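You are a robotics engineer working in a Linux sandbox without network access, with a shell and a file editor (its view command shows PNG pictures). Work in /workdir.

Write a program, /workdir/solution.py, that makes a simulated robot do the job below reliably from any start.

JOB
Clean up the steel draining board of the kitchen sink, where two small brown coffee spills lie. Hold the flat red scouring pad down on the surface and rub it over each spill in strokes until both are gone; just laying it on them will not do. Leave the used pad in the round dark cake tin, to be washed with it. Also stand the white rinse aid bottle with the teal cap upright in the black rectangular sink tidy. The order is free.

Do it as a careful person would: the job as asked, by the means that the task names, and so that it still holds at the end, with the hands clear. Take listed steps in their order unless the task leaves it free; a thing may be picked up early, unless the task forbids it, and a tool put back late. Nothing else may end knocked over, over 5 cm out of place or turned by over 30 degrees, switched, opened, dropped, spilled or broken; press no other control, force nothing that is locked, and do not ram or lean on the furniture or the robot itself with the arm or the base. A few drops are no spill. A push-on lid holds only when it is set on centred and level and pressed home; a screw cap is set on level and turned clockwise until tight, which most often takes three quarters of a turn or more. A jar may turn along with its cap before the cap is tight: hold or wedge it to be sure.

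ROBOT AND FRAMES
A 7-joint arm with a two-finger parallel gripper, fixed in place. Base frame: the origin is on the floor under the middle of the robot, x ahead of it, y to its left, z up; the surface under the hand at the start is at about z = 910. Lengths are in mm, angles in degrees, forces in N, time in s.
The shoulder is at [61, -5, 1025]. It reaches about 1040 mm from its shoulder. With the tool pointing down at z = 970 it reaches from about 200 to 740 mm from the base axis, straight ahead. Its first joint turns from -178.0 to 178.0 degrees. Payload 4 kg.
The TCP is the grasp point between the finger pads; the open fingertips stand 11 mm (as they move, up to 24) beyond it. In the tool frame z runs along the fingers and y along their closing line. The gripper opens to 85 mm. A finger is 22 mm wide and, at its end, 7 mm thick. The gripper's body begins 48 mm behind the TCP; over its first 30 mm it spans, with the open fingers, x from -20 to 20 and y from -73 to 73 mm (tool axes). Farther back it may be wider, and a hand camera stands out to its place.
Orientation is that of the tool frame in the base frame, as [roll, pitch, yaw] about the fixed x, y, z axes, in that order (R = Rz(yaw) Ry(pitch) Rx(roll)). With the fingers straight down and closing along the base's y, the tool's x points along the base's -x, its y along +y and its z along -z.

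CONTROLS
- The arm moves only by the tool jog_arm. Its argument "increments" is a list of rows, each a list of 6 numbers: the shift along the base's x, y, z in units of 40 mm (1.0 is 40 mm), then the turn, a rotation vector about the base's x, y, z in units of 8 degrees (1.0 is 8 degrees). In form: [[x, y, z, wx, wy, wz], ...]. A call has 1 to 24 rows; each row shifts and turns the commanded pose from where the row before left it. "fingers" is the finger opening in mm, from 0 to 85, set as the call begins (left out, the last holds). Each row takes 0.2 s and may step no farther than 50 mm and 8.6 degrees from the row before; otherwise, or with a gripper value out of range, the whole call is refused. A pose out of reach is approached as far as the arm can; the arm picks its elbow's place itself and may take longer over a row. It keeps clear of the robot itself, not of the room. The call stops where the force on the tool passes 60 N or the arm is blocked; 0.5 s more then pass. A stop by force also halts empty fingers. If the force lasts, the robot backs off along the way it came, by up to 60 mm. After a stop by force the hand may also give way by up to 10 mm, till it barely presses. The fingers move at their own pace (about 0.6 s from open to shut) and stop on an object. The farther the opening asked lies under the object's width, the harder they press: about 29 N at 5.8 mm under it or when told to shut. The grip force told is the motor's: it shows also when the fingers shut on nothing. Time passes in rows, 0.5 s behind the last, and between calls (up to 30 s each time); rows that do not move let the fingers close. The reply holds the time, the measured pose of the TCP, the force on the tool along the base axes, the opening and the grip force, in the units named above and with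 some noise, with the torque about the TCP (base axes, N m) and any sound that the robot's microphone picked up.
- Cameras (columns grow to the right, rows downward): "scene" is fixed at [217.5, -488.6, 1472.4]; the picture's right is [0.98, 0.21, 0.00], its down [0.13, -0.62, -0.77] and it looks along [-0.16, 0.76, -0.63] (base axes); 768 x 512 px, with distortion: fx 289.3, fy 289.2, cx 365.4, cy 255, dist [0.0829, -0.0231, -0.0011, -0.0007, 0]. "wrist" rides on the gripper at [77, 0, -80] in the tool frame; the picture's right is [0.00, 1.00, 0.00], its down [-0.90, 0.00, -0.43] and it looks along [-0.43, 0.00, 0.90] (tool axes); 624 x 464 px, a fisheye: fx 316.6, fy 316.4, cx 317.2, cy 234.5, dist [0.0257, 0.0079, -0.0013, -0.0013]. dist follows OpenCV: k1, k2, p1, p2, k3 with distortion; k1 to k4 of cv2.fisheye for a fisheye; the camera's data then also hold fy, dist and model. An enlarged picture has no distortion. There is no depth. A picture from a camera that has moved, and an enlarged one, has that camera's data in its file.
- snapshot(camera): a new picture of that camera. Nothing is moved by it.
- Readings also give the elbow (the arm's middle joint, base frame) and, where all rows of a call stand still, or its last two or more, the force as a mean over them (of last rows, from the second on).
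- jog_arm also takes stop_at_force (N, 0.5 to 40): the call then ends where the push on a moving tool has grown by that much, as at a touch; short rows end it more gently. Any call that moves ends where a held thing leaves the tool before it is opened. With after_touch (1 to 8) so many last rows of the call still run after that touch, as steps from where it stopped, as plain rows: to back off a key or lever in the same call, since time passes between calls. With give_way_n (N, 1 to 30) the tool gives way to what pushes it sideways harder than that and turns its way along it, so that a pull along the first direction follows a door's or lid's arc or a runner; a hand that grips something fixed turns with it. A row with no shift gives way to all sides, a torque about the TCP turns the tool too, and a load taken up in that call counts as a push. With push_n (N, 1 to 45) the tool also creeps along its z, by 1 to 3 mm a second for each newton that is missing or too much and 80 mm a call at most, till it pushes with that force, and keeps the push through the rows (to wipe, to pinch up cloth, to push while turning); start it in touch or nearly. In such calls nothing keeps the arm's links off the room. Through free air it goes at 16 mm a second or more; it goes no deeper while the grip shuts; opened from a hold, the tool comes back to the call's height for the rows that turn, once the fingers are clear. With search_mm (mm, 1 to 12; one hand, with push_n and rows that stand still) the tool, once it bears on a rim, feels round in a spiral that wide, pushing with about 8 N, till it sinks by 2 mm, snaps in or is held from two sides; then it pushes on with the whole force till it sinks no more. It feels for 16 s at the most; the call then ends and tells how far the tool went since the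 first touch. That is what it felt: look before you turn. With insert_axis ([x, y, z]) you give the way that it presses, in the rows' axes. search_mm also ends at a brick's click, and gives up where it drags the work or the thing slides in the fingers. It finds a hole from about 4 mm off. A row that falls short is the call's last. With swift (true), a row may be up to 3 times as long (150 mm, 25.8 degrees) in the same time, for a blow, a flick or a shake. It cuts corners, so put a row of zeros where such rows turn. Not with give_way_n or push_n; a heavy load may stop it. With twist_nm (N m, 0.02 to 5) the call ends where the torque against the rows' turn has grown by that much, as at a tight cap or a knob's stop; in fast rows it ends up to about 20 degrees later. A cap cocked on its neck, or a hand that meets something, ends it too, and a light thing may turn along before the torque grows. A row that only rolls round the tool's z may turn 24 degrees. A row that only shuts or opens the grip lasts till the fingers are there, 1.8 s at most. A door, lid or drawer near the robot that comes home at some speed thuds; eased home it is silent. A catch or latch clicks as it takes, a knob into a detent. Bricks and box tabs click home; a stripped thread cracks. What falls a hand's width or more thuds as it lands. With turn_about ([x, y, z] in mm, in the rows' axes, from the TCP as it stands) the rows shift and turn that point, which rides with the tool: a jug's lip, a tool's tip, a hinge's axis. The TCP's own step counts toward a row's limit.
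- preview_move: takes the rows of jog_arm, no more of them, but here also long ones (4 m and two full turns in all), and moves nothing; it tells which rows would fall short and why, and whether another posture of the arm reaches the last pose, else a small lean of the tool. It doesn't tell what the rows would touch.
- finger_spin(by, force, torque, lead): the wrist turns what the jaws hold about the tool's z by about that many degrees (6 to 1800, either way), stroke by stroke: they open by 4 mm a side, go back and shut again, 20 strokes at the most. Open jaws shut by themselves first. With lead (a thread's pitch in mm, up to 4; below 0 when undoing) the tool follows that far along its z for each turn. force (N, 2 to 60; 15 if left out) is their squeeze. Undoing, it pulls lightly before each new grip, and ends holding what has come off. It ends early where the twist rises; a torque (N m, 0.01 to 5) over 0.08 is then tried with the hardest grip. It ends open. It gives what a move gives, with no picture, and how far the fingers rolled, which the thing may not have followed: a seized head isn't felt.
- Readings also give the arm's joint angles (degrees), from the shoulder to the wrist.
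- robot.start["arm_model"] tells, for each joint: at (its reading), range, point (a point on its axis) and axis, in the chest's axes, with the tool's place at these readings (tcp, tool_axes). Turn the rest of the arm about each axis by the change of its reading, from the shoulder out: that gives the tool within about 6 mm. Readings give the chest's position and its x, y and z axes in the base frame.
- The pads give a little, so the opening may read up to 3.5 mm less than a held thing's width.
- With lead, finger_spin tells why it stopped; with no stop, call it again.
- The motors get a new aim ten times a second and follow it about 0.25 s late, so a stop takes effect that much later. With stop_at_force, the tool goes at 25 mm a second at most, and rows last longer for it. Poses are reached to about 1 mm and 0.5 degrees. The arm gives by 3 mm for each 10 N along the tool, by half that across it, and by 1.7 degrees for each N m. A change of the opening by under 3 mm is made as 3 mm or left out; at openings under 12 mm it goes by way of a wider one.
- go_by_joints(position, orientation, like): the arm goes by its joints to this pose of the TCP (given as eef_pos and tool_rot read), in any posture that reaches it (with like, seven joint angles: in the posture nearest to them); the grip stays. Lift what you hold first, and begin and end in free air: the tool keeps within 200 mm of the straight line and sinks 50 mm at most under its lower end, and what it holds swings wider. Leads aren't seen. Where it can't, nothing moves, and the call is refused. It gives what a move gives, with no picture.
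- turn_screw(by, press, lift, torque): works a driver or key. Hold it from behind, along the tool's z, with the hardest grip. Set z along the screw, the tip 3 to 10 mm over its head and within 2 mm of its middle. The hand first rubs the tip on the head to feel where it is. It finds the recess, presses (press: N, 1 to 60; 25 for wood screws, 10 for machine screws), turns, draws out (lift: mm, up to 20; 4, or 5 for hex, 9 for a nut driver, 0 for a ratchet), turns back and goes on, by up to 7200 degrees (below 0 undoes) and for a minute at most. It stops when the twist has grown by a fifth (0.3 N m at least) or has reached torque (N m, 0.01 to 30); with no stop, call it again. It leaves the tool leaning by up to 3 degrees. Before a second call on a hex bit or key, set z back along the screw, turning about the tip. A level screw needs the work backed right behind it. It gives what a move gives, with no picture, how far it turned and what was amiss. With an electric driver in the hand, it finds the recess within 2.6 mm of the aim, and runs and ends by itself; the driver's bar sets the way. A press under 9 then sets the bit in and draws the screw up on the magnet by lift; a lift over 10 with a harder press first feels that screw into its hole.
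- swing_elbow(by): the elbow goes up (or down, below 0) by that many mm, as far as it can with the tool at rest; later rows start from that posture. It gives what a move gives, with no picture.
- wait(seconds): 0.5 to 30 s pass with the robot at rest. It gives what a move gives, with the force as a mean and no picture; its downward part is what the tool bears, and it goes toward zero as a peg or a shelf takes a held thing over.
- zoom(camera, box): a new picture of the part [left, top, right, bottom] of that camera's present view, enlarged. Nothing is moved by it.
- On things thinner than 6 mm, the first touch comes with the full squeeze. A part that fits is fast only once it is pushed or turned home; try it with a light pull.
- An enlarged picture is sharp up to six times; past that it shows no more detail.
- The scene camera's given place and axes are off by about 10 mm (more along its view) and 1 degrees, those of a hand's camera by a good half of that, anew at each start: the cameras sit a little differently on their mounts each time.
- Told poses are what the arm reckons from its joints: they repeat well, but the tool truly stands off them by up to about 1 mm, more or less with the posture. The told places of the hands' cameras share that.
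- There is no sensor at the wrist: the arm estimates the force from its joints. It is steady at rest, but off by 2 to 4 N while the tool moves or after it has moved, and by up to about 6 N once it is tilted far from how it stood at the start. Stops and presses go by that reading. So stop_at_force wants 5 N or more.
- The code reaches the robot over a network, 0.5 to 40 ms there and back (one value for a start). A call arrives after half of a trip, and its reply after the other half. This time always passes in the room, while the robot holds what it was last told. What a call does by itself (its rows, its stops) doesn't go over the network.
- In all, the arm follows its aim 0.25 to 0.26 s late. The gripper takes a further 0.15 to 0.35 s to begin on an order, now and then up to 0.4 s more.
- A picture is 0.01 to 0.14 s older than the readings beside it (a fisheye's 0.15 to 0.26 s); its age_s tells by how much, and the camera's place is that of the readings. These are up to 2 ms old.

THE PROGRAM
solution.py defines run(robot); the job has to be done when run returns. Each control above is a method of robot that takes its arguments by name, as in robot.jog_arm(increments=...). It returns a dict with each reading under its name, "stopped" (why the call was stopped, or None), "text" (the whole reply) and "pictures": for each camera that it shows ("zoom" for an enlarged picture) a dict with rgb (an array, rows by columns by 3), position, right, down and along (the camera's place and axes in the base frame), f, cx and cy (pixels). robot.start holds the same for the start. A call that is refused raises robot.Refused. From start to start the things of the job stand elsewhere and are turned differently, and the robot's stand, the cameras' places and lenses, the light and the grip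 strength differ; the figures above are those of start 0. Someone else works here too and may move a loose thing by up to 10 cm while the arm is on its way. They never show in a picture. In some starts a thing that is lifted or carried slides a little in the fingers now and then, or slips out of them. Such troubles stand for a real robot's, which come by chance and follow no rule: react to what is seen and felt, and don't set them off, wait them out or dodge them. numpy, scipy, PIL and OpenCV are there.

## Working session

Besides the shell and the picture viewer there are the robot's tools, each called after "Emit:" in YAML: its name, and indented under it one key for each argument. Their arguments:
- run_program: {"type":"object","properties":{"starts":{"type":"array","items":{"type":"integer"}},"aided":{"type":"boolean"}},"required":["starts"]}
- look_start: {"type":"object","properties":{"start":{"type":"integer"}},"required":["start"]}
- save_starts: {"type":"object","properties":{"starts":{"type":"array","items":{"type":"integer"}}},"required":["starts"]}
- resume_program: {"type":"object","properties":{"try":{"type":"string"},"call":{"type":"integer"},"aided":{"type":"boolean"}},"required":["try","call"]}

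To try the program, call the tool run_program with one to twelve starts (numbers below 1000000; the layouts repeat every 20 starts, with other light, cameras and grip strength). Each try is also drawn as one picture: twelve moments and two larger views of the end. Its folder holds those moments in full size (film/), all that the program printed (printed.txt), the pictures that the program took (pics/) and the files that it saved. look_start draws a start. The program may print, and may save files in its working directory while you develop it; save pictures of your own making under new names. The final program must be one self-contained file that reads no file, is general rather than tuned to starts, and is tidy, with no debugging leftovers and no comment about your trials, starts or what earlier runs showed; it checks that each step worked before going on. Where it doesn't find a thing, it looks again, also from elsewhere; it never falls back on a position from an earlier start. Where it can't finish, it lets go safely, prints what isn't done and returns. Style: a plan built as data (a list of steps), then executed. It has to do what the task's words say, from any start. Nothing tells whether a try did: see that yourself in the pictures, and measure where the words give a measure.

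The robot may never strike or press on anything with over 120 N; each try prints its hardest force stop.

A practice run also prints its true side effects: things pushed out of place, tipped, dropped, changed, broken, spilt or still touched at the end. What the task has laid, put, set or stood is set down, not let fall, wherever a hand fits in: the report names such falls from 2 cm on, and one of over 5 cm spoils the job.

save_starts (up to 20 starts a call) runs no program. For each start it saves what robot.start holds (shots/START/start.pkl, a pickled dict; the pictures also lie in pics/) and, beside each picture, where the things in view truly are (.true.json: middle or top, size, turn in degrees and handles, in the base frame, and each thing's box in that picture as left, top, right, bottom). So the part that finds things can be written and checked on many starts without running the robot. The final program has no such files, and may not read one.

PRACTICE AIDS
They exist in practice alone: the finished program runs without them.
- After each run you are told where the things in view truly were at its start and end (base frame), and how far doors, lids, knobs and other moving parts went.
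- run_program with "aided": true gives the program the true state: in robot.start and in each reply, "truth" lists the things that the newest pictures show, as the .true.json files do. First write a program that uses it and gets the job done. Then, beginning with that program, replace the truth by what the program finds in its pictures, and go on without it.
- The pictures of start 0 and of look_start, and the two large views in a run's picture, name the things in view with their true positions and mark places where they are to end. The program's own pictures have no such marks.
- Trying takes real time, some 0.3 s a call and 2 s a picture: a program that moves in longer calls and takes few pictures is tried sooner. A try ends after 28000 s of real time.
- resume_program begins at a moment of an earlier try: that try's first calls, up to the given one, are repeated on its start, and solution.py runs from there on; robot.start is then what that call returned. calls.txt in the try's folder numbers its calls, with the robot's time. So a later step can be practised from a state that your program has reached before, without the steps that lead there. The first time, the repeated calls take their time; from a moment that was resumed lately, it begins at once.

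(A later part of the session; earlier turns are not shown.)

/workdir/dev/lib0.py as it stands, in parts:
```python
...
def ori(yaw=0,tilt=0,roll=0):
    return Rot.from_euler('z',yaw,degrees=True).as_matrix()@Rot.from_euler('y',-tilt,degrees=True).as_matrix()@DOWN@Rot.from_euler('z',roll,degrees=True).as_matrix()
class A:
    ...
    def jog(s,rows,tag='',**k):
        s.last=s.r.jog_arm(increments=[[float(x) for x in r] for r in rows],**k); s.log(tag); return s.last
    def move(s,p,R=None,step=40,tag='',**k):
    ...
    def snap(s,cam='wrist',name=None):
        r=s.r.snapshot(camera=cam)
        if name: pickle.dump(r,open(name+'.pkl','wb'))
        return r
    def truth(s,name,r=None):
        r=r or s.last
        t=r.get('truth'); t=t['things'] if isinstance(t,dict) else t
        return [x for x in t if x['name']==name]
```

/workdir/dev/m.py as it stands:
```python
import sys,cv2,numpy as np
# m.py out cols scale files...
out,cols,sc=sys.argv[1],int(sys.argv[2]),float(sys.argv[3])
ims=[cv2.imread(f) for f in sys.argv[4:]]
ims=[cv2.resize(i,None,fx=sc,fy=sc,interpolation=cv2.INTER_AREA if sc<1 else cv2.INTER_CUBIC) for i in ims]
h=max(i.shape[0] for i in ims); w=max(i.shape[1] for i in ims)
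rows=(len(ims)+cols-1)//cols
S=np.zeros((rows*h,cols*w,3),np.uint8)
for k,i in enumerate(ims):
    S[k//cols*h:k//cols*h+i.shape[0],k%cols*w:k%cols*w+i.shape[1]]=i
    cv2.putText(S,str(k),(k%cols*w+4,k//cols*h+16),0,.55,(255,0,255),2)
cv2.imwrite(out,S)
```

View /workdir/dev/o.png

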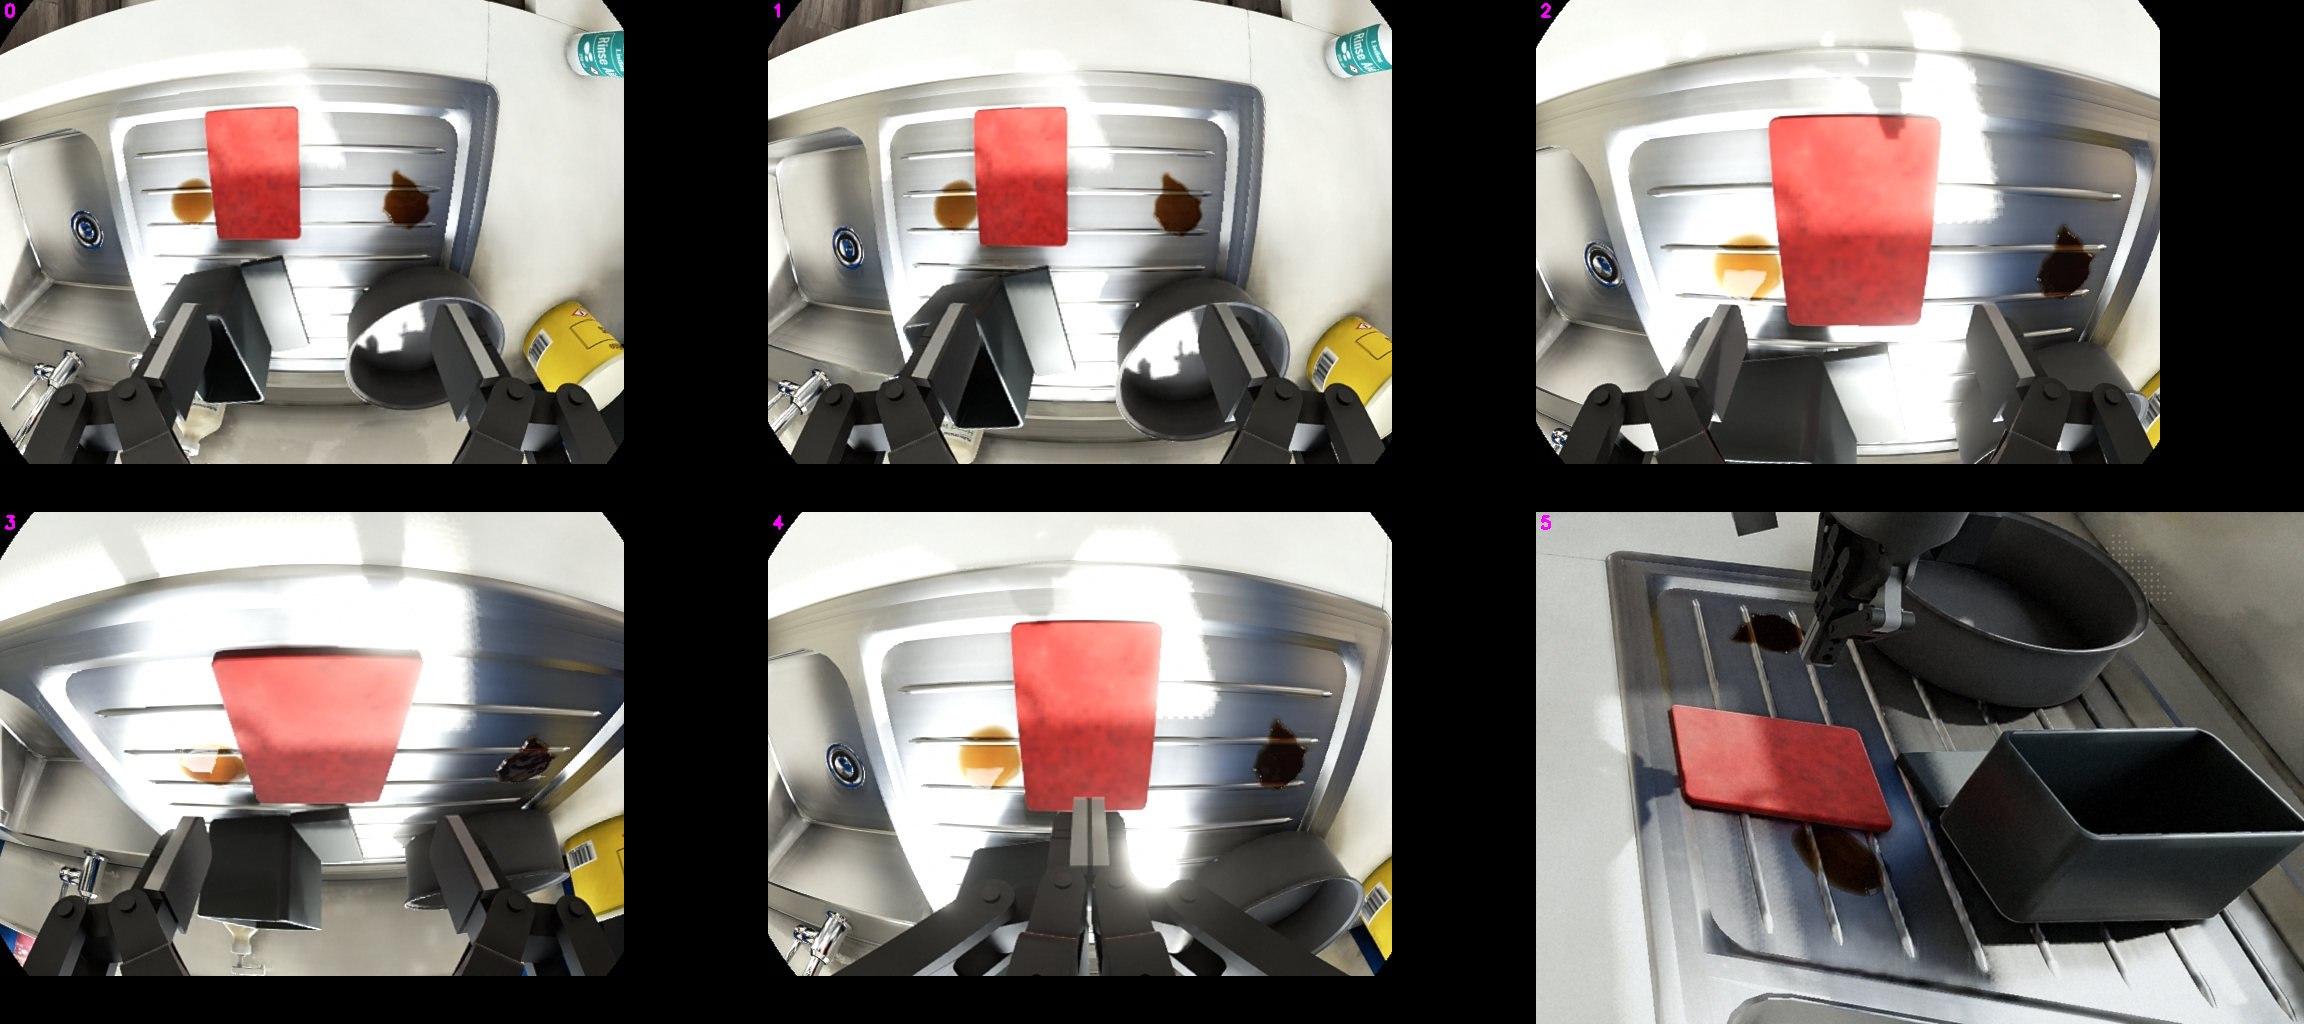

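```bash
cd /workdir; cat dev/lib0.py > solution.py; cat >> solution.py <<'E'
def run(robot):
    a=A(robot)
    def pad(): 
        r=a.snap(); print('   PAD',a.truth('scouring pad',r))
    def z(): robot.zoom(camera='scene',box=[450,230,700,400])
    a.move([508,30,1000],ori(0,0),fingers=60)
    a.move([508,30,945],ori(0,0))
    a.move([508,30,915],ori(0,0),step=4,stop_at_force=5,tag='TOUCH')
    a.jog([[0]*6]*6,push_n=10,tag='push'); pad(); z()
    a.jog([[0,0.4,0,0,0,0]]*10,push_n=10,tag='drag'); pad(); z()
    a.jog([[0]*6]*8,push_n=10,fingers=0,tag='pinch'); pad(); z()
    a.move(a.p+[0,0,30],step=10,tag='lift'); pad(); z()
    a.move(a.p+[0,0,70],step=10,tag='lift'); pad(); z()
    print(a.last['text'])
E
```

```text
(no output)
```

Emit:
run_program:
  starts: [0]
  aided: true

```text
start 0: the program ran to its end; ended at 15 s after 18 calls; force stops 0; side effects: scourer is still touched; picture: runs/003_start0/film.png
truly, at the start (base frame, mm): rinse aid bottle middle [334.0, 423.0, 994.0], turned 33.0 degrees; scouring pad middle [508.0, 30.0, 913.0], turned 180.0 degrees; cake tin top [722.0, 239.0, 915.0], turned 180.0 degrees; lid middle [334.0, 423.0, 1073.0], turned 33.0 degrees; cake tin middle [722.0, 238.0, 949.0], turned 180.0 degrees; sink tidy middle [695.0, 2.0, 958.0], turned 102.0 degrees
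truly, at the end (base frame, mm): rinse aid bottle middle [334.0, 423.0, 994.0], turned 33.0 degrees; sink tidy top [701.0, -25.0, 912.0], turned 102.0 degrees; scouring pad middle [526.0, 177.0, 966.0]; cake tin middle [722.0, 238.0, 949.0], turned 180.0 degrees; sink tidy middle [695.0, 2.0, 958.0], turned 102.0 degrees; lid middle [334.0, 423.0, 1073.0], turned 33.0 degrees; lid middle [770.0, 520.0, 1056.0], turned -120.0 degrees; cleaning wipes tub middle [770.0, 520.0, 984.0], turned -120.0 degrees
 t 1.9 p [507.4, 29.8, 1000.3] r [179.8, -0.1, 179.9] F [-1.5, 1.0, -0.8] M [-0.22, -0.39, -0.11] w 60.4 0.1 stop None
 t 2.8 p [508.1, 30.3, 945.0] r [180.0, 0.0, 179.9] F [-0.4, 1.5, -1.3] M [-0.31, -0.14, 0.0] w 60.4 0.1 stop None
TOUCH t 4.6 p [509.0, 30.3, 930.6] r [-179.9, 0.1, 179.9] F [-0.3, 1.6, 2.1] M [-0.29, -0.04, 0.04] w 60.4 0.6 stop stopped in row 6: the force on the tool changed by as much as was asked; the commanded pose now lies on the row's line, as far along as the tool got
push t 6.3 p [510.8, 28.9, 928.0] r [-179.4, 0.5, 179.8] F [2.0, -1.8, 8.8] M [-0.49, -0.11, 0.1] w 62.0 3.3 stop None
   PAD [{'name': 'scouring pad', 'centre': [529.0, -22.0, 913.0], 'corners': [[455.0, -71.0, 911.0], [603.0, -70.0, 916.0], [601.0, 28.0, 910.0], [455.0, 26.0, 910.0]], 'top_z': 918.0}]
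drag t 8.8 p [509.8, 185.7, 929.0] r [-178.9, 0.7, 179.9] F [-0.6, -3.7, 10.6] M [-0.83, -0.3, 0.01] w 62.4 6.0 stop None
   PAD [{'name': 'scouring pad', 'centre': [530.0, 132.0, 916.0], 'corners': [[462.0, 76.0, 921.0], [609.0, 92.0, 915.0], [596.0, 189.0, 916.0], [454.0, 173.0, 911.0]], 'top_z': 928.0}]
pinch t 11.9 p [510.5, 186.7, 936.7] r [-179.3, 0.6, 179.8] F [-0.3, -4.8, 9.4] M [-0.19, -0.18, -0.04] w 1.6 23.4 stop None
   PAD [{'name': 'scouring pad', 'centre': [533.0, 168.0, 930.0], 'corners': [[474.0, 109.0, 955.0], [617.0, 151.0, 950.0], [579.0, 235.0, 915.0], [456.0, 196.0, 916.0]], 'top_z': 961.0}]
lift t 13.1 p [507.8, 189.9, 960.2] r [-179.5, 0.2, -179.8] F [-0.8, 0.1, -1.7] M [-0.01, -0.02, -0.12] w 1.6 23.6 stop None
   PAD [{'name': 'scouring pad', 'centre': [528.0, 156.0, 923.0], 'corners': [[461.0, 100.0, 917.0], [608.0, 120.0, 917.0], [591.0, 212.0, 942.0], [451.0, 193.0, 940.0]], 'top_z': 948.0}]
lift t 15.0 p [508.4, 191.0, 1030.6] r [-179.6, 0.2, -179.8] F [-0.2, 1.0, -2.0] M [-0.26, -0.08, -0.16] w 1.6 23.6 stop None
   PAD [{'name': 'scouring pad', 'centre': [527.0, 178.0, 966.0], 'corners': [[459.0, 141.0, 924.0], [604.0, 173.0, 923.0], [592.0, 214.0, 1012.0], [452.0, 188.0, 1009.0]], 'top_z': 1014.0}]
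clock: 15.0
eef_pos: [508.4, 191.0, 1030.6]
tool_rot: [-179.6, 0.2, -179.8]
wrist_force: [-0.2, 1.0, -2.0]
moment: [-0.26, -0.08, -0.16]
gripper_width: 1.6
grip_force: 23.6
joint angles: [9.4, 27.2, -22.6, 76.0, 10.7, 78.8, 148.4]
elbow: [249.0, 24.9, 1400.0]
joints allow a turn about the tool's z of: [360.0, -30.0]
chest position: [-0.1, 0.1, 1025.0]
chest axes: [[1.0, 0.0, 0.0], [0.0, 1.0, 0.0], [0.0, 0.0, 1.0]]
```

```bash
cd /workdir; P=runs/003_start0/pics; ls $P/*.png; python3 dev/m.py dev/o.png 5 .6 $(ls $P/*_wrist.png | tail -n +2) $P/*_zoom.png
```

```text
runs/003_start0/pics/000_scene.png
runs/003_start0/pics/000_wrist.png
runs/003_start0/pics/006_wrist.png
runs/003_start0/pics/007_zoom.png
runs/003_start0/pics/009_wrist.png
runs/003_start0/pics/010_zoom.png
runs/003_start0/pics/013_wrist.png
runs/003_start0/pics/014_zoom.png
runs/003_start0/pics/016_wrist.png
runs/003_start0/pics/017_zoom.png
runs/003_start0/pics/019_wrist.png
runs/003_start0/pics/020_zoom.png
```

View /workdir/dev/o.png

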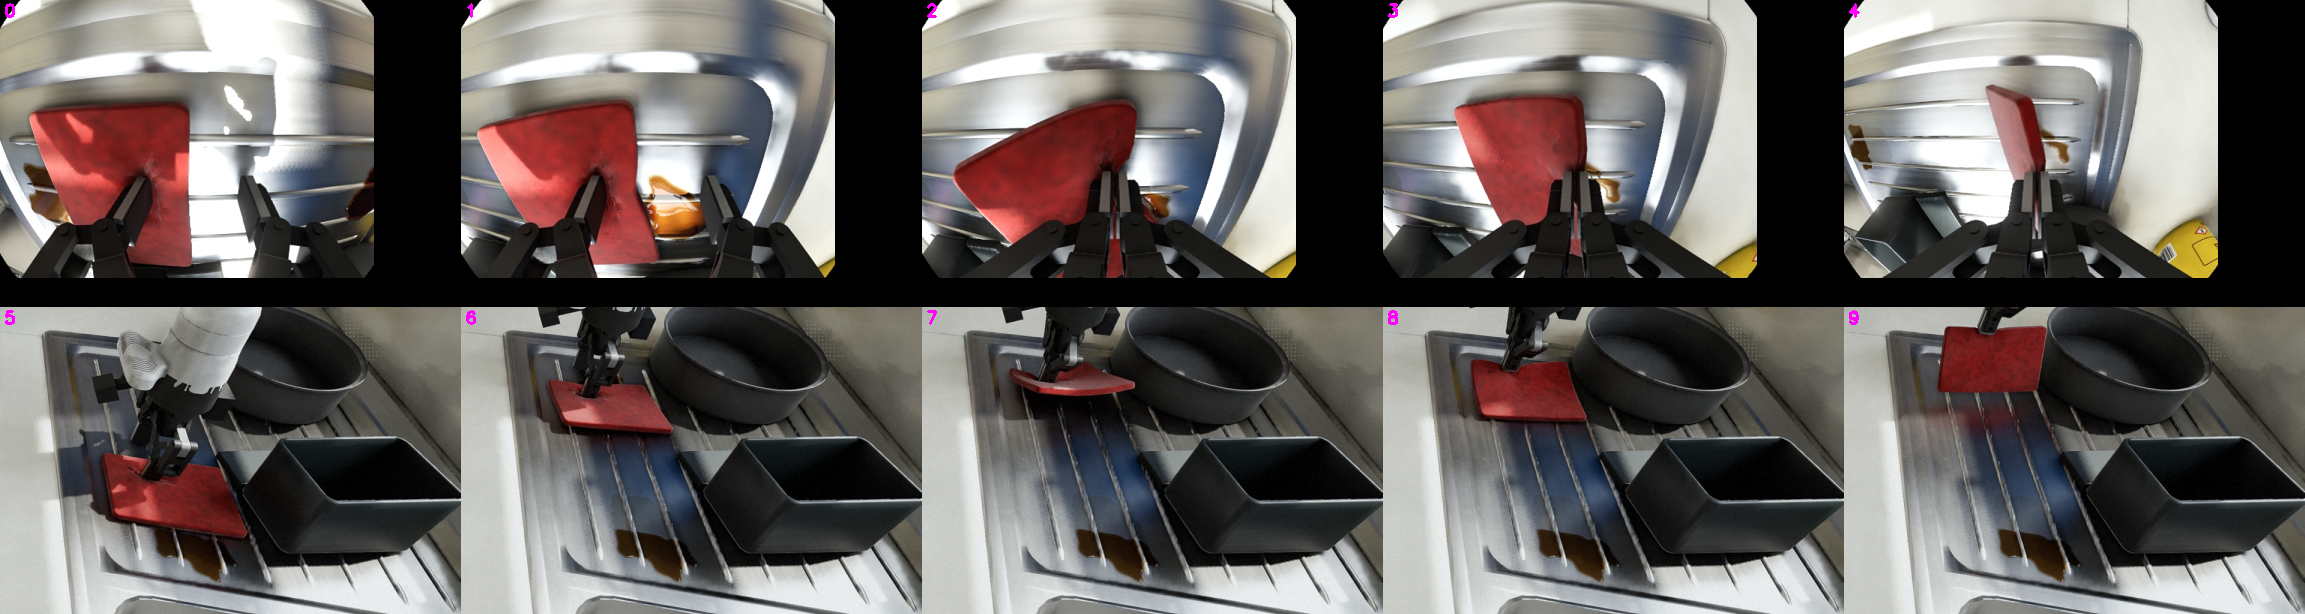

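```bash
cd /workdir; cat dev/lib0.py > solution.py; cat >> solution.py <<'E'
def run(robot):
    a=A(robot)
    def pad(): 
        r=a.snap(); t=a.truth('scouring pad',r); print('   PAD',t); return np.array(t[0]['centre'])
    def z(): robot.zoom(camera='scene',box=[450,230,700,400])
    a.move([508,30,1100],ori(0,0)); c=pad()
    a.move([508,30,1000],ori(0,0),fingers=50); c=pad()
    a.move([c[0],c[1],960],ori(0,0)); c=pad()
    a.move([c[0],c[1],945],ori(0,0))
    a.move([c[0],c[1],915],ori(0,0),step=4,stop_at_force=5,tag='TOUCH')
    a.jog([[0]*6]*4,push_n=10,tag='push'); pad(); z()
    def drag(x,y,step=20,f=10):
        d=np.array([x,y,0])-a.p*[1,1,0]; n=int(np.ceil(np.linalg.norm(d)/step))
        a.jog([list(d/n/40)+[0,0,0]]*n,push_n=f,tag='drag')
    drag(525,100); pad(); z()
    for i in range(3):
        drag(525,-60); drag(525,100); pad(); z()
    for i in range(2):
        drag(525,215); drag(525,100); pad(); z()
    a.jog([[0]*6]*8,push_n=10,fingers=0,tag='pinch'); pad(); z()
    a.move(a.p+[0,0,100],step=10,tag='lift'); pad(); z()
E
cat > dev/last.sh <<'E'
ls -d /workdir/runs/* | tail -1
E
```

```text
(no output)
```

Emit:
run_program:
  starts: [0]
  aided: true

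```text
start 0: the program ran to its end; ended at 35 s after 40 calls; force stops 0; side effects: none; picture: runs/004_start0/film.png
truly, at the start (base frame, mm): rinse aid bottle middle [334.0, 423.0, 994.0], turned 33.0 degrees; scouring pad middle [508.0, 30.0, 913.0], turned 180.0 degrees; cake tin top [722.0, 239.0, 915.0], turned 180.0 degrees; lid middle [334.0, 423.0, 1073.0], turned 33.0 degrees; cake tin middle [722.0, 238.0, 949.0], turned 180.0 degrees; sink tidy middle [695.0, 2.0, 958.0], turned 102.0 degrees
truly, at the end (base frame, mm): rinse aid bottle middle [334.0, 423.0, 994.0], turned 33.0 degrees; scouring pad middle [526.0, 122.0, 912.0]; sink tidy middle [695.0, 2.0, 958.0], turned 102.0 degrees; cake tin middle [722.0, 238.0, 949.0], turned 180.0 degrees; lid middle [334.0, 423.0, 1073.0], turned 33.0 degrees; soap dispenser middle [862.0, -90.0, 981.0], turned -90.0 degrees
.0, 915.0], [598.0, 135.0, 910.0], [453.0, 137.0, 910.0]], 'top_z': 923.0}]
drag t 15.7 p [524.8, -52.6, 932.7] r [179.5, 0.4, -179.9] F [0.1, 7.0, 8.8] M [-0.11, 0.03, 0.03] w 49.6 3.7 stop None
drag t 17.8 p [524.5, 92.5, 932.6] r [-179.2, 0.3, 179.7] F [-1.6, -5.9, 11.4] M [-0.38, -0.25, -0.15] w 50.0 4.1 stop None
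   PAD [{'name': 'scouring pad', 'centre': [524.0, 87.0, 914.0], 'corners': [[451.0, 39.0, 916.0], [595.0, 37.0, 916.0], [597.0, 135.0, 910.0], [451.0, 137.0, 910.0]], 'top_z': 923.0}]
drag t 20.0 p [525.5, -52.3, 932.9] r [179.5, 0.4, -179.8] F [0.2, 7.9, 8.9] M [-0.22, -0.02, 0.13] w 49.6 3.6 stop None
drag t 22.1 p [524.5, 91.6, 932.6] r [-179.2, 0.3, 179.8] F [-0.1, -4.4, 9.9] M [-0.53, -0.06, -0.01] w 50.0 3.9 stop None
   PAD [{'name': 'scouring pad', 'centre': [524.0, 86.0, 914.0], 'corners': [[451.0, 38.0, 914.0], [596.0, 36.0, 915.0], [597.0, 134.0, 910.0], [452.0, 136.0, 910.0]], 'top_z': 922.0}]
drag t 24.0 p [525.4, 215.1, 932.8] r [-179.3, 0.3, 179.8] F [1.4, -6.1, 11.3] M [-0.35, 0.22, -0.16] w 50.0 4.4 stop None
drag t 25.7 p [524.5, 108.4, 932.6] r [179.3, 0.4, -179.8] F [0.4, 8.1, 8.6] M [0.01, 0.03, -0.07] w 50.0 3.8 stop None
   PAD [{'name': 'scouring pad', 'centre': [524.0, 114.0, 914.0], 'corners': [[451.0, 65.0, 910.0], [597.0, 65.0, 910.0], [596.0, 163.0, 916.0], [452.0, 163.0, 915.0]], 'top_z': 923.0}]
drag t 27.4 p [525.3, 206.7, 932.5] r [-179.3, 0.3, 179.8] F [-0.7, -5.9, 10.6] M [-0.28, -0.09, -0.07] w 50.0 3.9 stop None
drag t 29.2 p [525.0, 108.5, 932.8] r [179.2, 0.4, -179.7] F [-1.0, 5.9, 10.3] M [0.18, -0.03, 0.02] w 50.0 3.4 stop None
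   PAD [{'name': 'scouring pad', 'centre': [525.0, 114.0, 914.0], 'corners': [[451.0, 66.0, 916.0], [597.0, 65.0, 910.0], [597.0, 163.0, 916.0], [453.0, 164.0, 915.0]], 'top_z': 923.0}]
pinch t 33.5 p [524.9, 103.7, 937.3] r [-180.0, 0.5, -179.9] F [-0.1, 2.4, 9.2] M [-0.28, 0.11, -0.08] w 0.8 16.6 stop None
   PAD [{'name': 'scouring pad', 'centre': [525.0, 109.0, 915.0], 'corners': [[589.0, 50.0, 913.0], [603.0, 147.0, 918.0], [460.0, 167.0, 914.0], [449.0, 70.0, 914.0]], 'top_z': 925.0}]
lift t 34.6 p [523.3, 103.8, 963.4] r [-179.9, 0.1, -179.9] F [1.0, 1.1, -1.8] M [-0.13, 0.17, -0.02] w 0.0 1.0 stop stopped in row 4: the held thing left the tool; the commanded pose is now the measured one
   PAD [{'name': 'scouring pad', 'centre': [526.0, 122.0, 912.0], 'corners': [[593.0, 64.0, 916.0], [606.0, 160.0, 916.0], [459.0, 180.0, 916.0], [446.0, 83.0, 916.0]], 'top_z': 916.0}]
```

```bash
cd /workdir; P=$(sh dev/last.sh)/pics; python3 dev/m.py dev/o.png 5 .5 $P/*_zoom.png $(ls $P/*_wrist.png | tail -n 1)
```

```text
(no output)
```

View /workdir/dev/o.png

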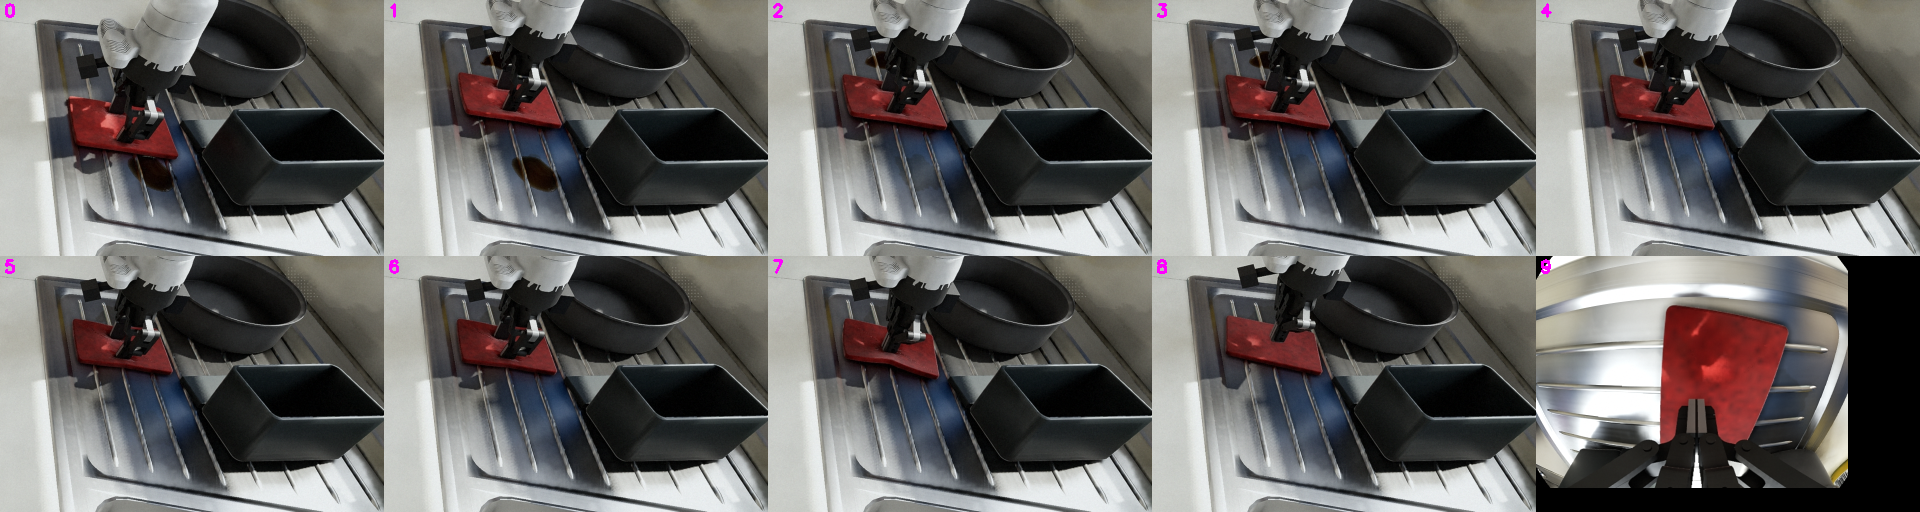

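```bash
cd /workdir; grep -n PAD runs/004_start0/printed.txt | head -4 | cut -c1-120; cat dev/lib0.py > solution.py; cat >> solution.py <<'E'
def run(robot):
    a=A(robot)
    def z(b=[450,230,700,400]): return robot.zoom(camera='scene',box=b)
    def rest(): a.jog([[0]*6]*2,tag='rest')
    a.move(a.p+[0,0,60])
    a.last=robot.go_by_joints(position=[560,100,1200],orientation=list(Rot.from_matrix(ori(0,25,180)).as_euler('xyz',degrees=True)),like=[-10,20,0,70,0,60,0]); print(a.last['text'])
    rest(); a.snap(name='v0')
    a.move([660,60,1130],ori(0,25,180)); rest(); a.snap(name='v1');print(a.last['joint angles'])
    a.move([650,200,1130],ori(20,25,180)); rest(); a.snap(name='v2');print(a.last['joint angles'])
    a.move([330,380,1220],ori(55,25,180)); rest(); a.snap(name='v3');print(a.last['joint angles'])
    a.move([450,200,1200],ori(30,25,180))
    print(robot.preview_move(increments=[[(217-450)/40,(-488-200)/40,(1472-1200)/40,0,0,0]])['text'])
    # gripper shape
    for roll,w in ((180,0),(90,0),(90,60)):
        a.move([300,-150,1250],ori(0,0,roll),fingers=w); rest(); r=z([280,130,560,410]); pickle.dump(r,open(f'g{roll}_{w}.pkl','wb'))
    a.move([450,200,1100],ori(0,0,90),fingers=0)
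    for x,y in [(500,255),(500,265),(500,275),(500,285),(500,295),(500,310),(500,-130),(500,-145),(500,-160),(500,-175),(435,130),(430,130),(395,130)]:
        a.move([x,y,950],ori(0,0,90 if y==130 else 150),tag='  over')
        a.move([x,y,925],step=4,stop_at_force=5,tag='TOUCH')
        a.move([x,y,950],tag='  up')
    a.move([400,200,1000],ori(0,0,180),fingers=85)
    a.move([350,330,1200],ori(60,0,180))
    robot.zoom(camera='scene',box=[420,165,490,235])
    a.move([250,300,1130],ori(57,60,180)); rest(); a.snap(name='v4')
E
```

```text
2:   PAD [{'name': 'scouring pad', 'centre': [508.0, 30.0, 913.0], 'size': [150.0, 100.0, 9.0], 'yaw': 180.0, 'tilt': 0,
4:   PAD [{'name': 'scouring pad', 'centre': [508.0, 30.0, 913.0], 'size': [150.0, 100.0, 9.0], 'yaw': 180.0, 'tilt': 0,
6:   PAD [{'name': 'scouring pad', 'centre': [508.0, 30.0, 913.0], 'size': [150.0, 100.0, 9.0], 'yaw': 180.0, 'tilt': 0,
10:   PAD [{'name': 'scouring pad', 'centre': [508.0, 30.0, 913.0], 'corners': [[435.0, -19.0, 911.0], [581.0, -19.0, 91
```

Emit:
run_program:
  starts: [0]
  aided: true

```text
start 0: the program ran to its end; ended at 89 s after 70 calls; force stops 0; side effects: none; picture: runs/005_start0/film.png
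truly, at the start (base frame, mm): rinse aid bottle middle [334.0, 423.0, 994.0], turned 33.0 degrees; scouring pad middle [508.0, 30.0, 913.0], turned 180.0 degrees; cake tin top [722.0, 239.0, 915.0], turned 180.0 degrees; lid middle [334.0, 423.0, 1073.0], turned 33.0 degrees; cake tin middle [722.0, 238.0, 949.0], turned 180.0 degrees; sink tidy middle [695.0, 2.0, 958.0], turned 102.0 degrees
truly, at the end (base frame, mm): rinse aid bottle middle [334.0, 423.0, 994.0], turned 33.0 degrees; scouring pad middle [508.0, 30.0, 913.0], turned 180.0 degrees; lid middle [334.0, 423.0, 1073.0], turned 33.0 degrees
truly, parts that move: soap dispenser pump slides from 0 (shut) to 13 (open) mm: -0 at the start, -0 to -0 on the way, -0 at the end; cleaning cupboard door turns from 0 (shut) to 88 (open) degrees: 0 at the start, 0 to 0 on the way, 0 at the end
175.2, 950.0] r [-179.8, 0.3, 29.9] F [-0.3, 1.9, -1.7] M [-0.44, -0.09, -0.01] w 0.0 23.5 stop None
TOUCH t 68.7 p [499.1, -175.3, 934.0] r [-179.8, 0.4, 29.9] F [-1.2, 2.1, 0.1] M [-0.44, -0.16, -0.02] w 0.0 23.4 stop stopped in row 6: the force on the tool changed by as much as was asked; the commanded pose now lies on the row's line, as far along as the tool got
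  up t 69.4 p [500.6, -174.9, 949.7] r [-179.9, 0.3, 29.9] F [0.5, 0.5, -1.8] M [-0.25, 0.18, -0.01] w 0.0 23.2 stop None
  over t 71.7 p [434.3, 130.0, 950.0] r [179.9, -0.1, 89.9] F [1.4, 0.8, -0.7] M [-0.24, 0.1, -0.01] w 0.0 24.1 stop None
TOUCH t 73.6 p [435.7, 130.5, 931.9] r [180.0, -0.1, 89.9] F [0.9, 0.9, 1.8] M [-0.19, 0.1, 0.01] w 0.0 23.7 stop stopped in row 7: the force on the tool changed by as much as was asked; the commanded pose now lies on the row's line, as far along as the tool got
  up t 74.3 p [434.7, 129.7, 949.8] r [179.9, -0.1, 89.9] F [-0.3, 2.2, -2.3] M [-0.38, -0.07, -0.04] w 0.0 23.3 stop None
  over t 75.0 p [430.5, 129.7, 949.7] r [179.9, -0.1, 89.9] F [-1.7, 1.3, -1.0] M [-0.34, -0.31, 0.04] w 0.0 23.2 stop None
TOUCH t 76.6 p [429.6, 129.6, 936.2] r [180.0, -0.1, 89.9] F [-2.0, 0.9, 0.0] M [-0.4, -0.29, 0.04] w 0.0 23.0 stop stopped in row 6: the force on the tool changed by as much as was asked; the commanded pose now lies on the row's line, as far along as the tool got
  up t 77.3 p [429.9, 130.6, 949.9] r [179.9, -0.1, 89.9] F [0.3, 0.6, -2.1] M [-0.31, 0.04, -0.01] w 0.0 23.4 stop None
  over t 78.0 p [395.3, 130.0, 949.6] r [179.8, -0.1, 90.0] F [1.6, -0.7, 0.4] M [0.04, 0.14, 0.04] w 0.0 23.0 stop None
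TOUCH t 79.7 p [395.3, 130.0, 937.0] r [180.0, -0.1, 89.9] F [0.4, 0.2, 1.6] M [-0.34, -0.06, 0.02] w 0.0 24.3 stop stopped in row 6: the force on the tool changed by as much as was asked; the commanded pose now lies on the row's line, as far along as the tool got
  up t 80.4 p [395.2, 129.5, 949.7] r [179.9, -0.1, 89.9] F [-0.1, 2.0, -0.4] M [-0.39, -0.18, -0.08] w 0.0 23.6 stop None
 t 83.3 p [400.0, 200.5, 1000.1] r [-179.6, 0.1, 0.3] F [0.1, -0.1, -1.3] M [0.0, -0.13, -0.08] w 85.2 0.1 stop None
 t 85.4 p [349.7, 329.8, 1200.5] r [179.6, 0.0, 60.1] F [-0.2, 1.3, -2.6] M [-0.07, -0.08, -0.04] w 85.2 0.0 stop None
 t 87.6 p [250.3, 299.8, 1129.5] r [-179.7, -60.1, 56.8] F [-2.7, -0.7, -4.4] M [0.74, -0.73, -0.17] w 85.2 0.1 stop None
rest t 88.5 p [250.3, 300.3, 1129.8] r [-179.7, -60.1, 56.8] F [-1.4, 0.2, -3.3] M [0.57, -0.6, -0.08] w 85.2 0.0 stop None
```

```bash
cd /workdir; D=$(sh dev/last.sh); P=$D/pics; grep -v -e '^  over' -e '^  up' -e '^rest' $D/printed.txt | cut -c1-130; python3 dev/m.py dev/o.png 3 .8  $(ls $P/*_wrist.png | tail -n +2) $P/*_zoom.png
```

```text
 t 0.9 p [435.2, 202.2, 1233.9] r [179.9, 0.1, 179.8] F [-0.4, 1.1, -2.2] M [-0.35, 0.07, 0.0] w 85.2 0.1 stop None
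clock: 9.8
eef_pos: [560.3, 100.9, 1200.1]
tool_rot: [179.9, -24.9, 0.2]
wrist_force: [-1.7, 2.1, -1.3]
moment: [-0.42, -0.41, -0.12]
gripper_width: 85.2
grip_force: 0.0
joint angles: [8.6, 10.2, -8.4, 72.3, 8.7, 73.8, -16.9]
elbow: [133.2, 6.1, 1439.1]
chest position: [-0.1, 0.1, 1025.0]
chest axes: [[1.0, 0.0, 0.0], [0.0, 1.0, 0.0], [0.0, 0.0, 1.0]]
 t 12.0 p [659.6, 60.2, 1130.7] r [179.9, -25.1, -0.2] F [-1.1, 1.8, -1.3] M [-0.19, -0.15, -0.15] w 85.2 0.0 stop None
[3.4, 22.3, -6.3, 68.7, 7.0, 64.4, -10.6]
 t 14.2 p [650.2, 200.8, 1129.8] r [179.7, -24.9, 20.0] F [-1.5, 0.2, -1.5] M [-0.04, -0.39, 0.0] w 85.2 0.0 stop None
[9.7, 26.0, -14.9, 63.6, 7.6, 66.2, -3.4]
 t 17.8 p [329.6, 380.6, 1219.9] r [179.5, -24.9, 55.2] F [-1.5, 1.2, -2.0] M [-0.06, -0.3, -0.19] w 85.2 0.0 stop None
[26.9, 5.2, -31.4, 75.2, 4.3, 75.5, -2.7]
 t 20.7 p [451.0, 199.4, 1200.5] r [-179.7, -24.9, 29.9] F [-0.5, 2.4, 0.4] M [-0.47, -0.12, -0.14] w 85.2 0.1 stop None
would fall short: row 1 (row 1: joint 6 at its end (1 is at the shoulder); short by 328.0 mm and 2.0 degrees; no clear posture rea
 t 23.4 p [299.2, -149.7, 1250.6] r [-179.8, -0.1, 0.0] F [-0.7, 1.6, -0.2] M [-0.32, -0.08, 0.16] w 0.0 22.9 stop None
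 t 27.2 p [299.7, -150.1, 1250.5] r [179.7, -0.1, 90.2] F [-1.0, 2.4, 0.8] M [-0.29, -0.16, -0.11] w 0.0 23.6 stop None
 t 29.3 p [299.5, -150.3, 1250.1] r [-179.9, 0.0, 90.0] F [0.0, 1.4, -1.2] M [-0.17, 0.03, -0.03] w 60.4 0.1 stop None
 t 33.7 p [450.6, 198.8, 1100.3] r [-180.0, 0.0, 89.8] F [-0.4, 0.1, -0.5] M [-0.29, -0.12, -0.03] w 0.0 23.7 stop None
TOUCH t 38.5 p [500.2, 255.2, 931.9] r [180.0, 0.1, 30.2] F [-0.9, 1.0, 0.3] M [-0.18, -0.12, 0.06] w 0.0 23.5 stop stopped in row
TOUCH t 41.6 p [500.3, 265.1, 936.3] r [180.0, 0.1, 30.2] F [-0.4, 2.2, -0.3] M [-0.31, 0.05, 0.0] w 0.0 23.7 stop stopped in row 
TOUCH t 44.7 p [499.7, 275.3, 936.4] r [180.0, 0.1, 29.7] F [-0.2, 0.9, 1.6] M [-0.16, -0.02, -0.17] w 0.0 23.4 stop stopped in ro
TOUCH t 47.7 p [500.2, 285.0, 936.8] r [-180.0, 0.0, 29.8] F [0.2, 2.0, 1.2] M [-0.48, 0.06, 0.04] w 0.0 23.4 stop stopped in row 
TOUCH t 50.9 p [499.8, 294.7, 937.0] r [-180.0, 0.0, 30.3] F [-0.8, 2.1, 0.2] M [-0.23, -0.21, -0.09] w 0.0 23.2 stop stopped in r
TOUCH t 54.0 p [499.8, 309.5, 936.8] r [180.0, 0.0, 30.2] F [-1.2, 0.2, 0.8] M [-0.32, -0.17, 0.05] w 0.0 23.5 stop stopped in row
TOUCH t 59.4 p [500.2, -129.4, 931.9] r [-179.9, -0.1, 29.8] F [0.6, 0.9, 0.2] M [-0.21, 0.24, 0.0] w 0.0 23.3 stop stopped in row
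TOUCH t 62.4 p [500.6, -145.3, 936.4] r [-179.8, 0.3, 29.8] F [1.0, 0.7, 1.4] M [-0.34, 0.26, 0.01] w 0.0 23.3 stop stopped in row
TOUCH t 65.5 p [499.8, -160.1, 936.5] r [-179.9, -0.1, 30.3] F [-0.3, -0.2, 1.8] M [-0.07, 0.04, -0.19] w 0.0 23.5 stop stopped in
TOUCH t 68.7 p [499.1, -175.3, 934.0] r [-179.8, 0.4, 29.9] F [-1.2, 2.1, 0.1] M [-0.44, -0.16, -0.02] w 0.0 23.4 stop stopped in 
TOUCH t 73.6 p [435.7, 130.5, 931.9] r [180.0, -0.1, 89.9] F [0.9, 0.9, 1.8] M [-0.19, 0.1, 0.01] w 0.0 23.7 stop stopped in row 7
TOUCH t 76.6 p [429.6, 129.6, 936.2] r [180.0, -0.1, 89.9] F [-2.0, 0.9, 0.0] M [-0.4, -0.29, 0.04] w 0.0 23.0 stop stopped in row
TOUCH t 79.7 p [395.3, 130.0, 937.0] r [180.0, -0.1, 89.9] F [0.4, 0.2, 1.6] M [-0.34, -0.06, 0.02] w 0.0 24.3 stop stopped in row
 t 83.3 p [400.0, 200.5, 1000.1] r [-179.6, 0.1, 0.3] F [0.1, -0.1, -1.3] M [0.0, -0.13, -0.08] w 85.2 0.1 stop None
 t 85.4 p [349.7, 329.8, 1200.5] r [179.6, 0.0, 60.1] F [-0.2, 1.3, -2.6] M [-0.07, -0.08, -0.04] w 85.2 0.0 stop None
 t 87.6 p [250.3, 299.8, 1129.5] r [-179.7, -60.1, 56.8] F [-2.7, -0.7, -4.4] M [0.74, -0.73, -0.17] w 85.2 0.1 stop None
```

View /workdir/dev/o.png

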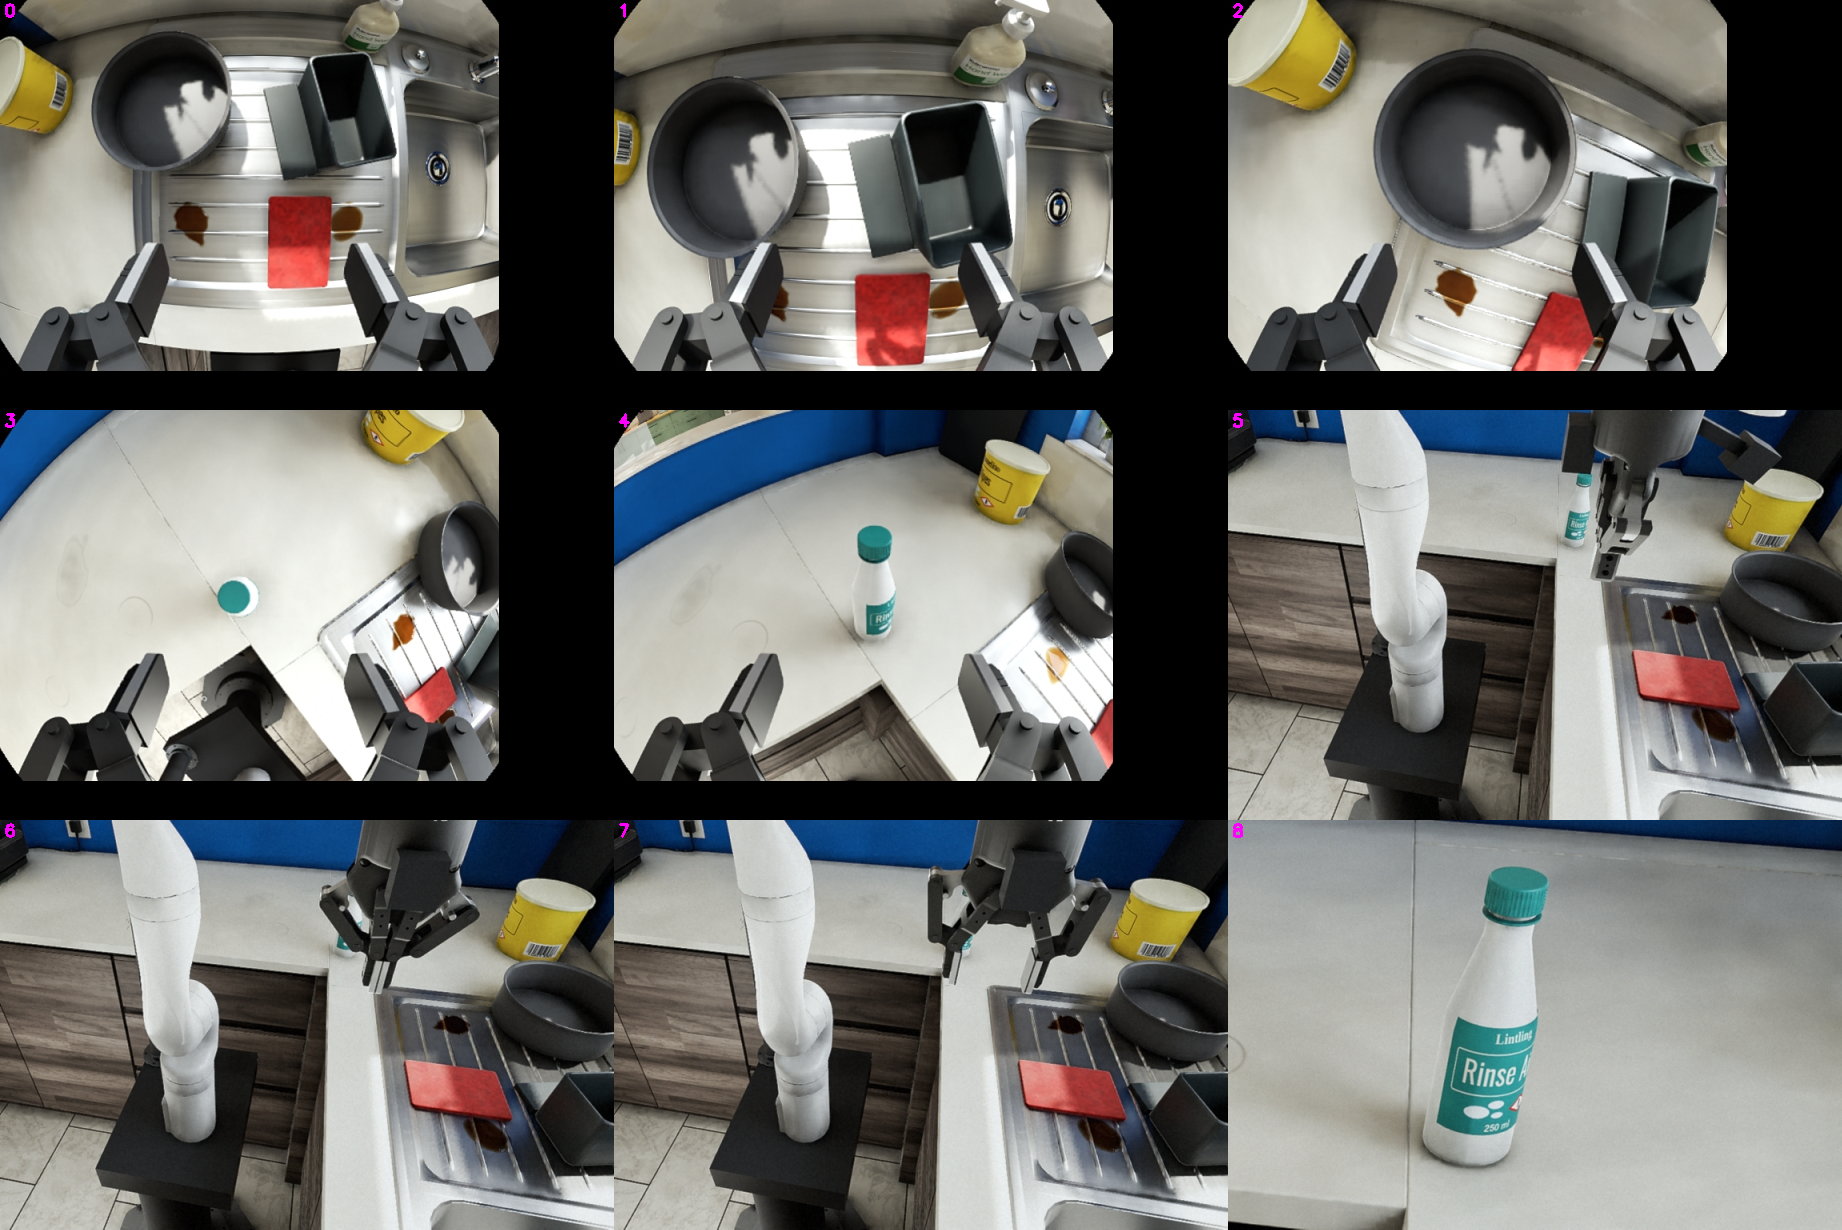

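```bash
cd /workdir; grep "would fall" runs/005_start0/printed.txt; cat dev/lib0.py > solution.py; cat >> solution.py <<'E'
def run(robot):
    a=A(robot); a.log=lambda tag='':None
    def rest(): a.jog([[0]*6]*2,tag='rest')
    a.move(a.p*[1,1,0]+[0,0,1230])
    a.last=robot.go_by_joints(position=[560,140,1220],orientation=list(Rot.from_matrix(ori(0,25,180)).as_euler('xyz',degrees=True)),like=[-15,15,0,70,0,70,-15]); print(a.last['clock'],a.last['joint angles'],a.last['stopped'])
    rest(); a.snap(name='v0')
    a.move([670,40,1190],ori(0,25,180)); rest(); a.snap(name='v1')
    a.move([650,240,1190],ori(20,25,180)); rest(); a.snap(name='v2')
    a.move([300,330,1200],ori(52,50,180)); rest(); a.snap(name='v3');print(a.last['joint angles'],a.last['eef_pos'])
    c=robot.start['pictures']['scene']['position']
    if abs(c[0]-398)<10 and c[1]>0 and c[2]<1500:
        a.move([500,200,1250],ori(0,60,180)); a.move([550,200,1300],ori(50,150,180));rest(); a.snap(name='up'); print(a.last['text'])
E
```

```text
would fall short: row 1 (row 1: joint 6 at its end (1 is at the shoulder); short by 328.0 mm and 2.0 degrees; no clear posture reaches the last pose from here)
```

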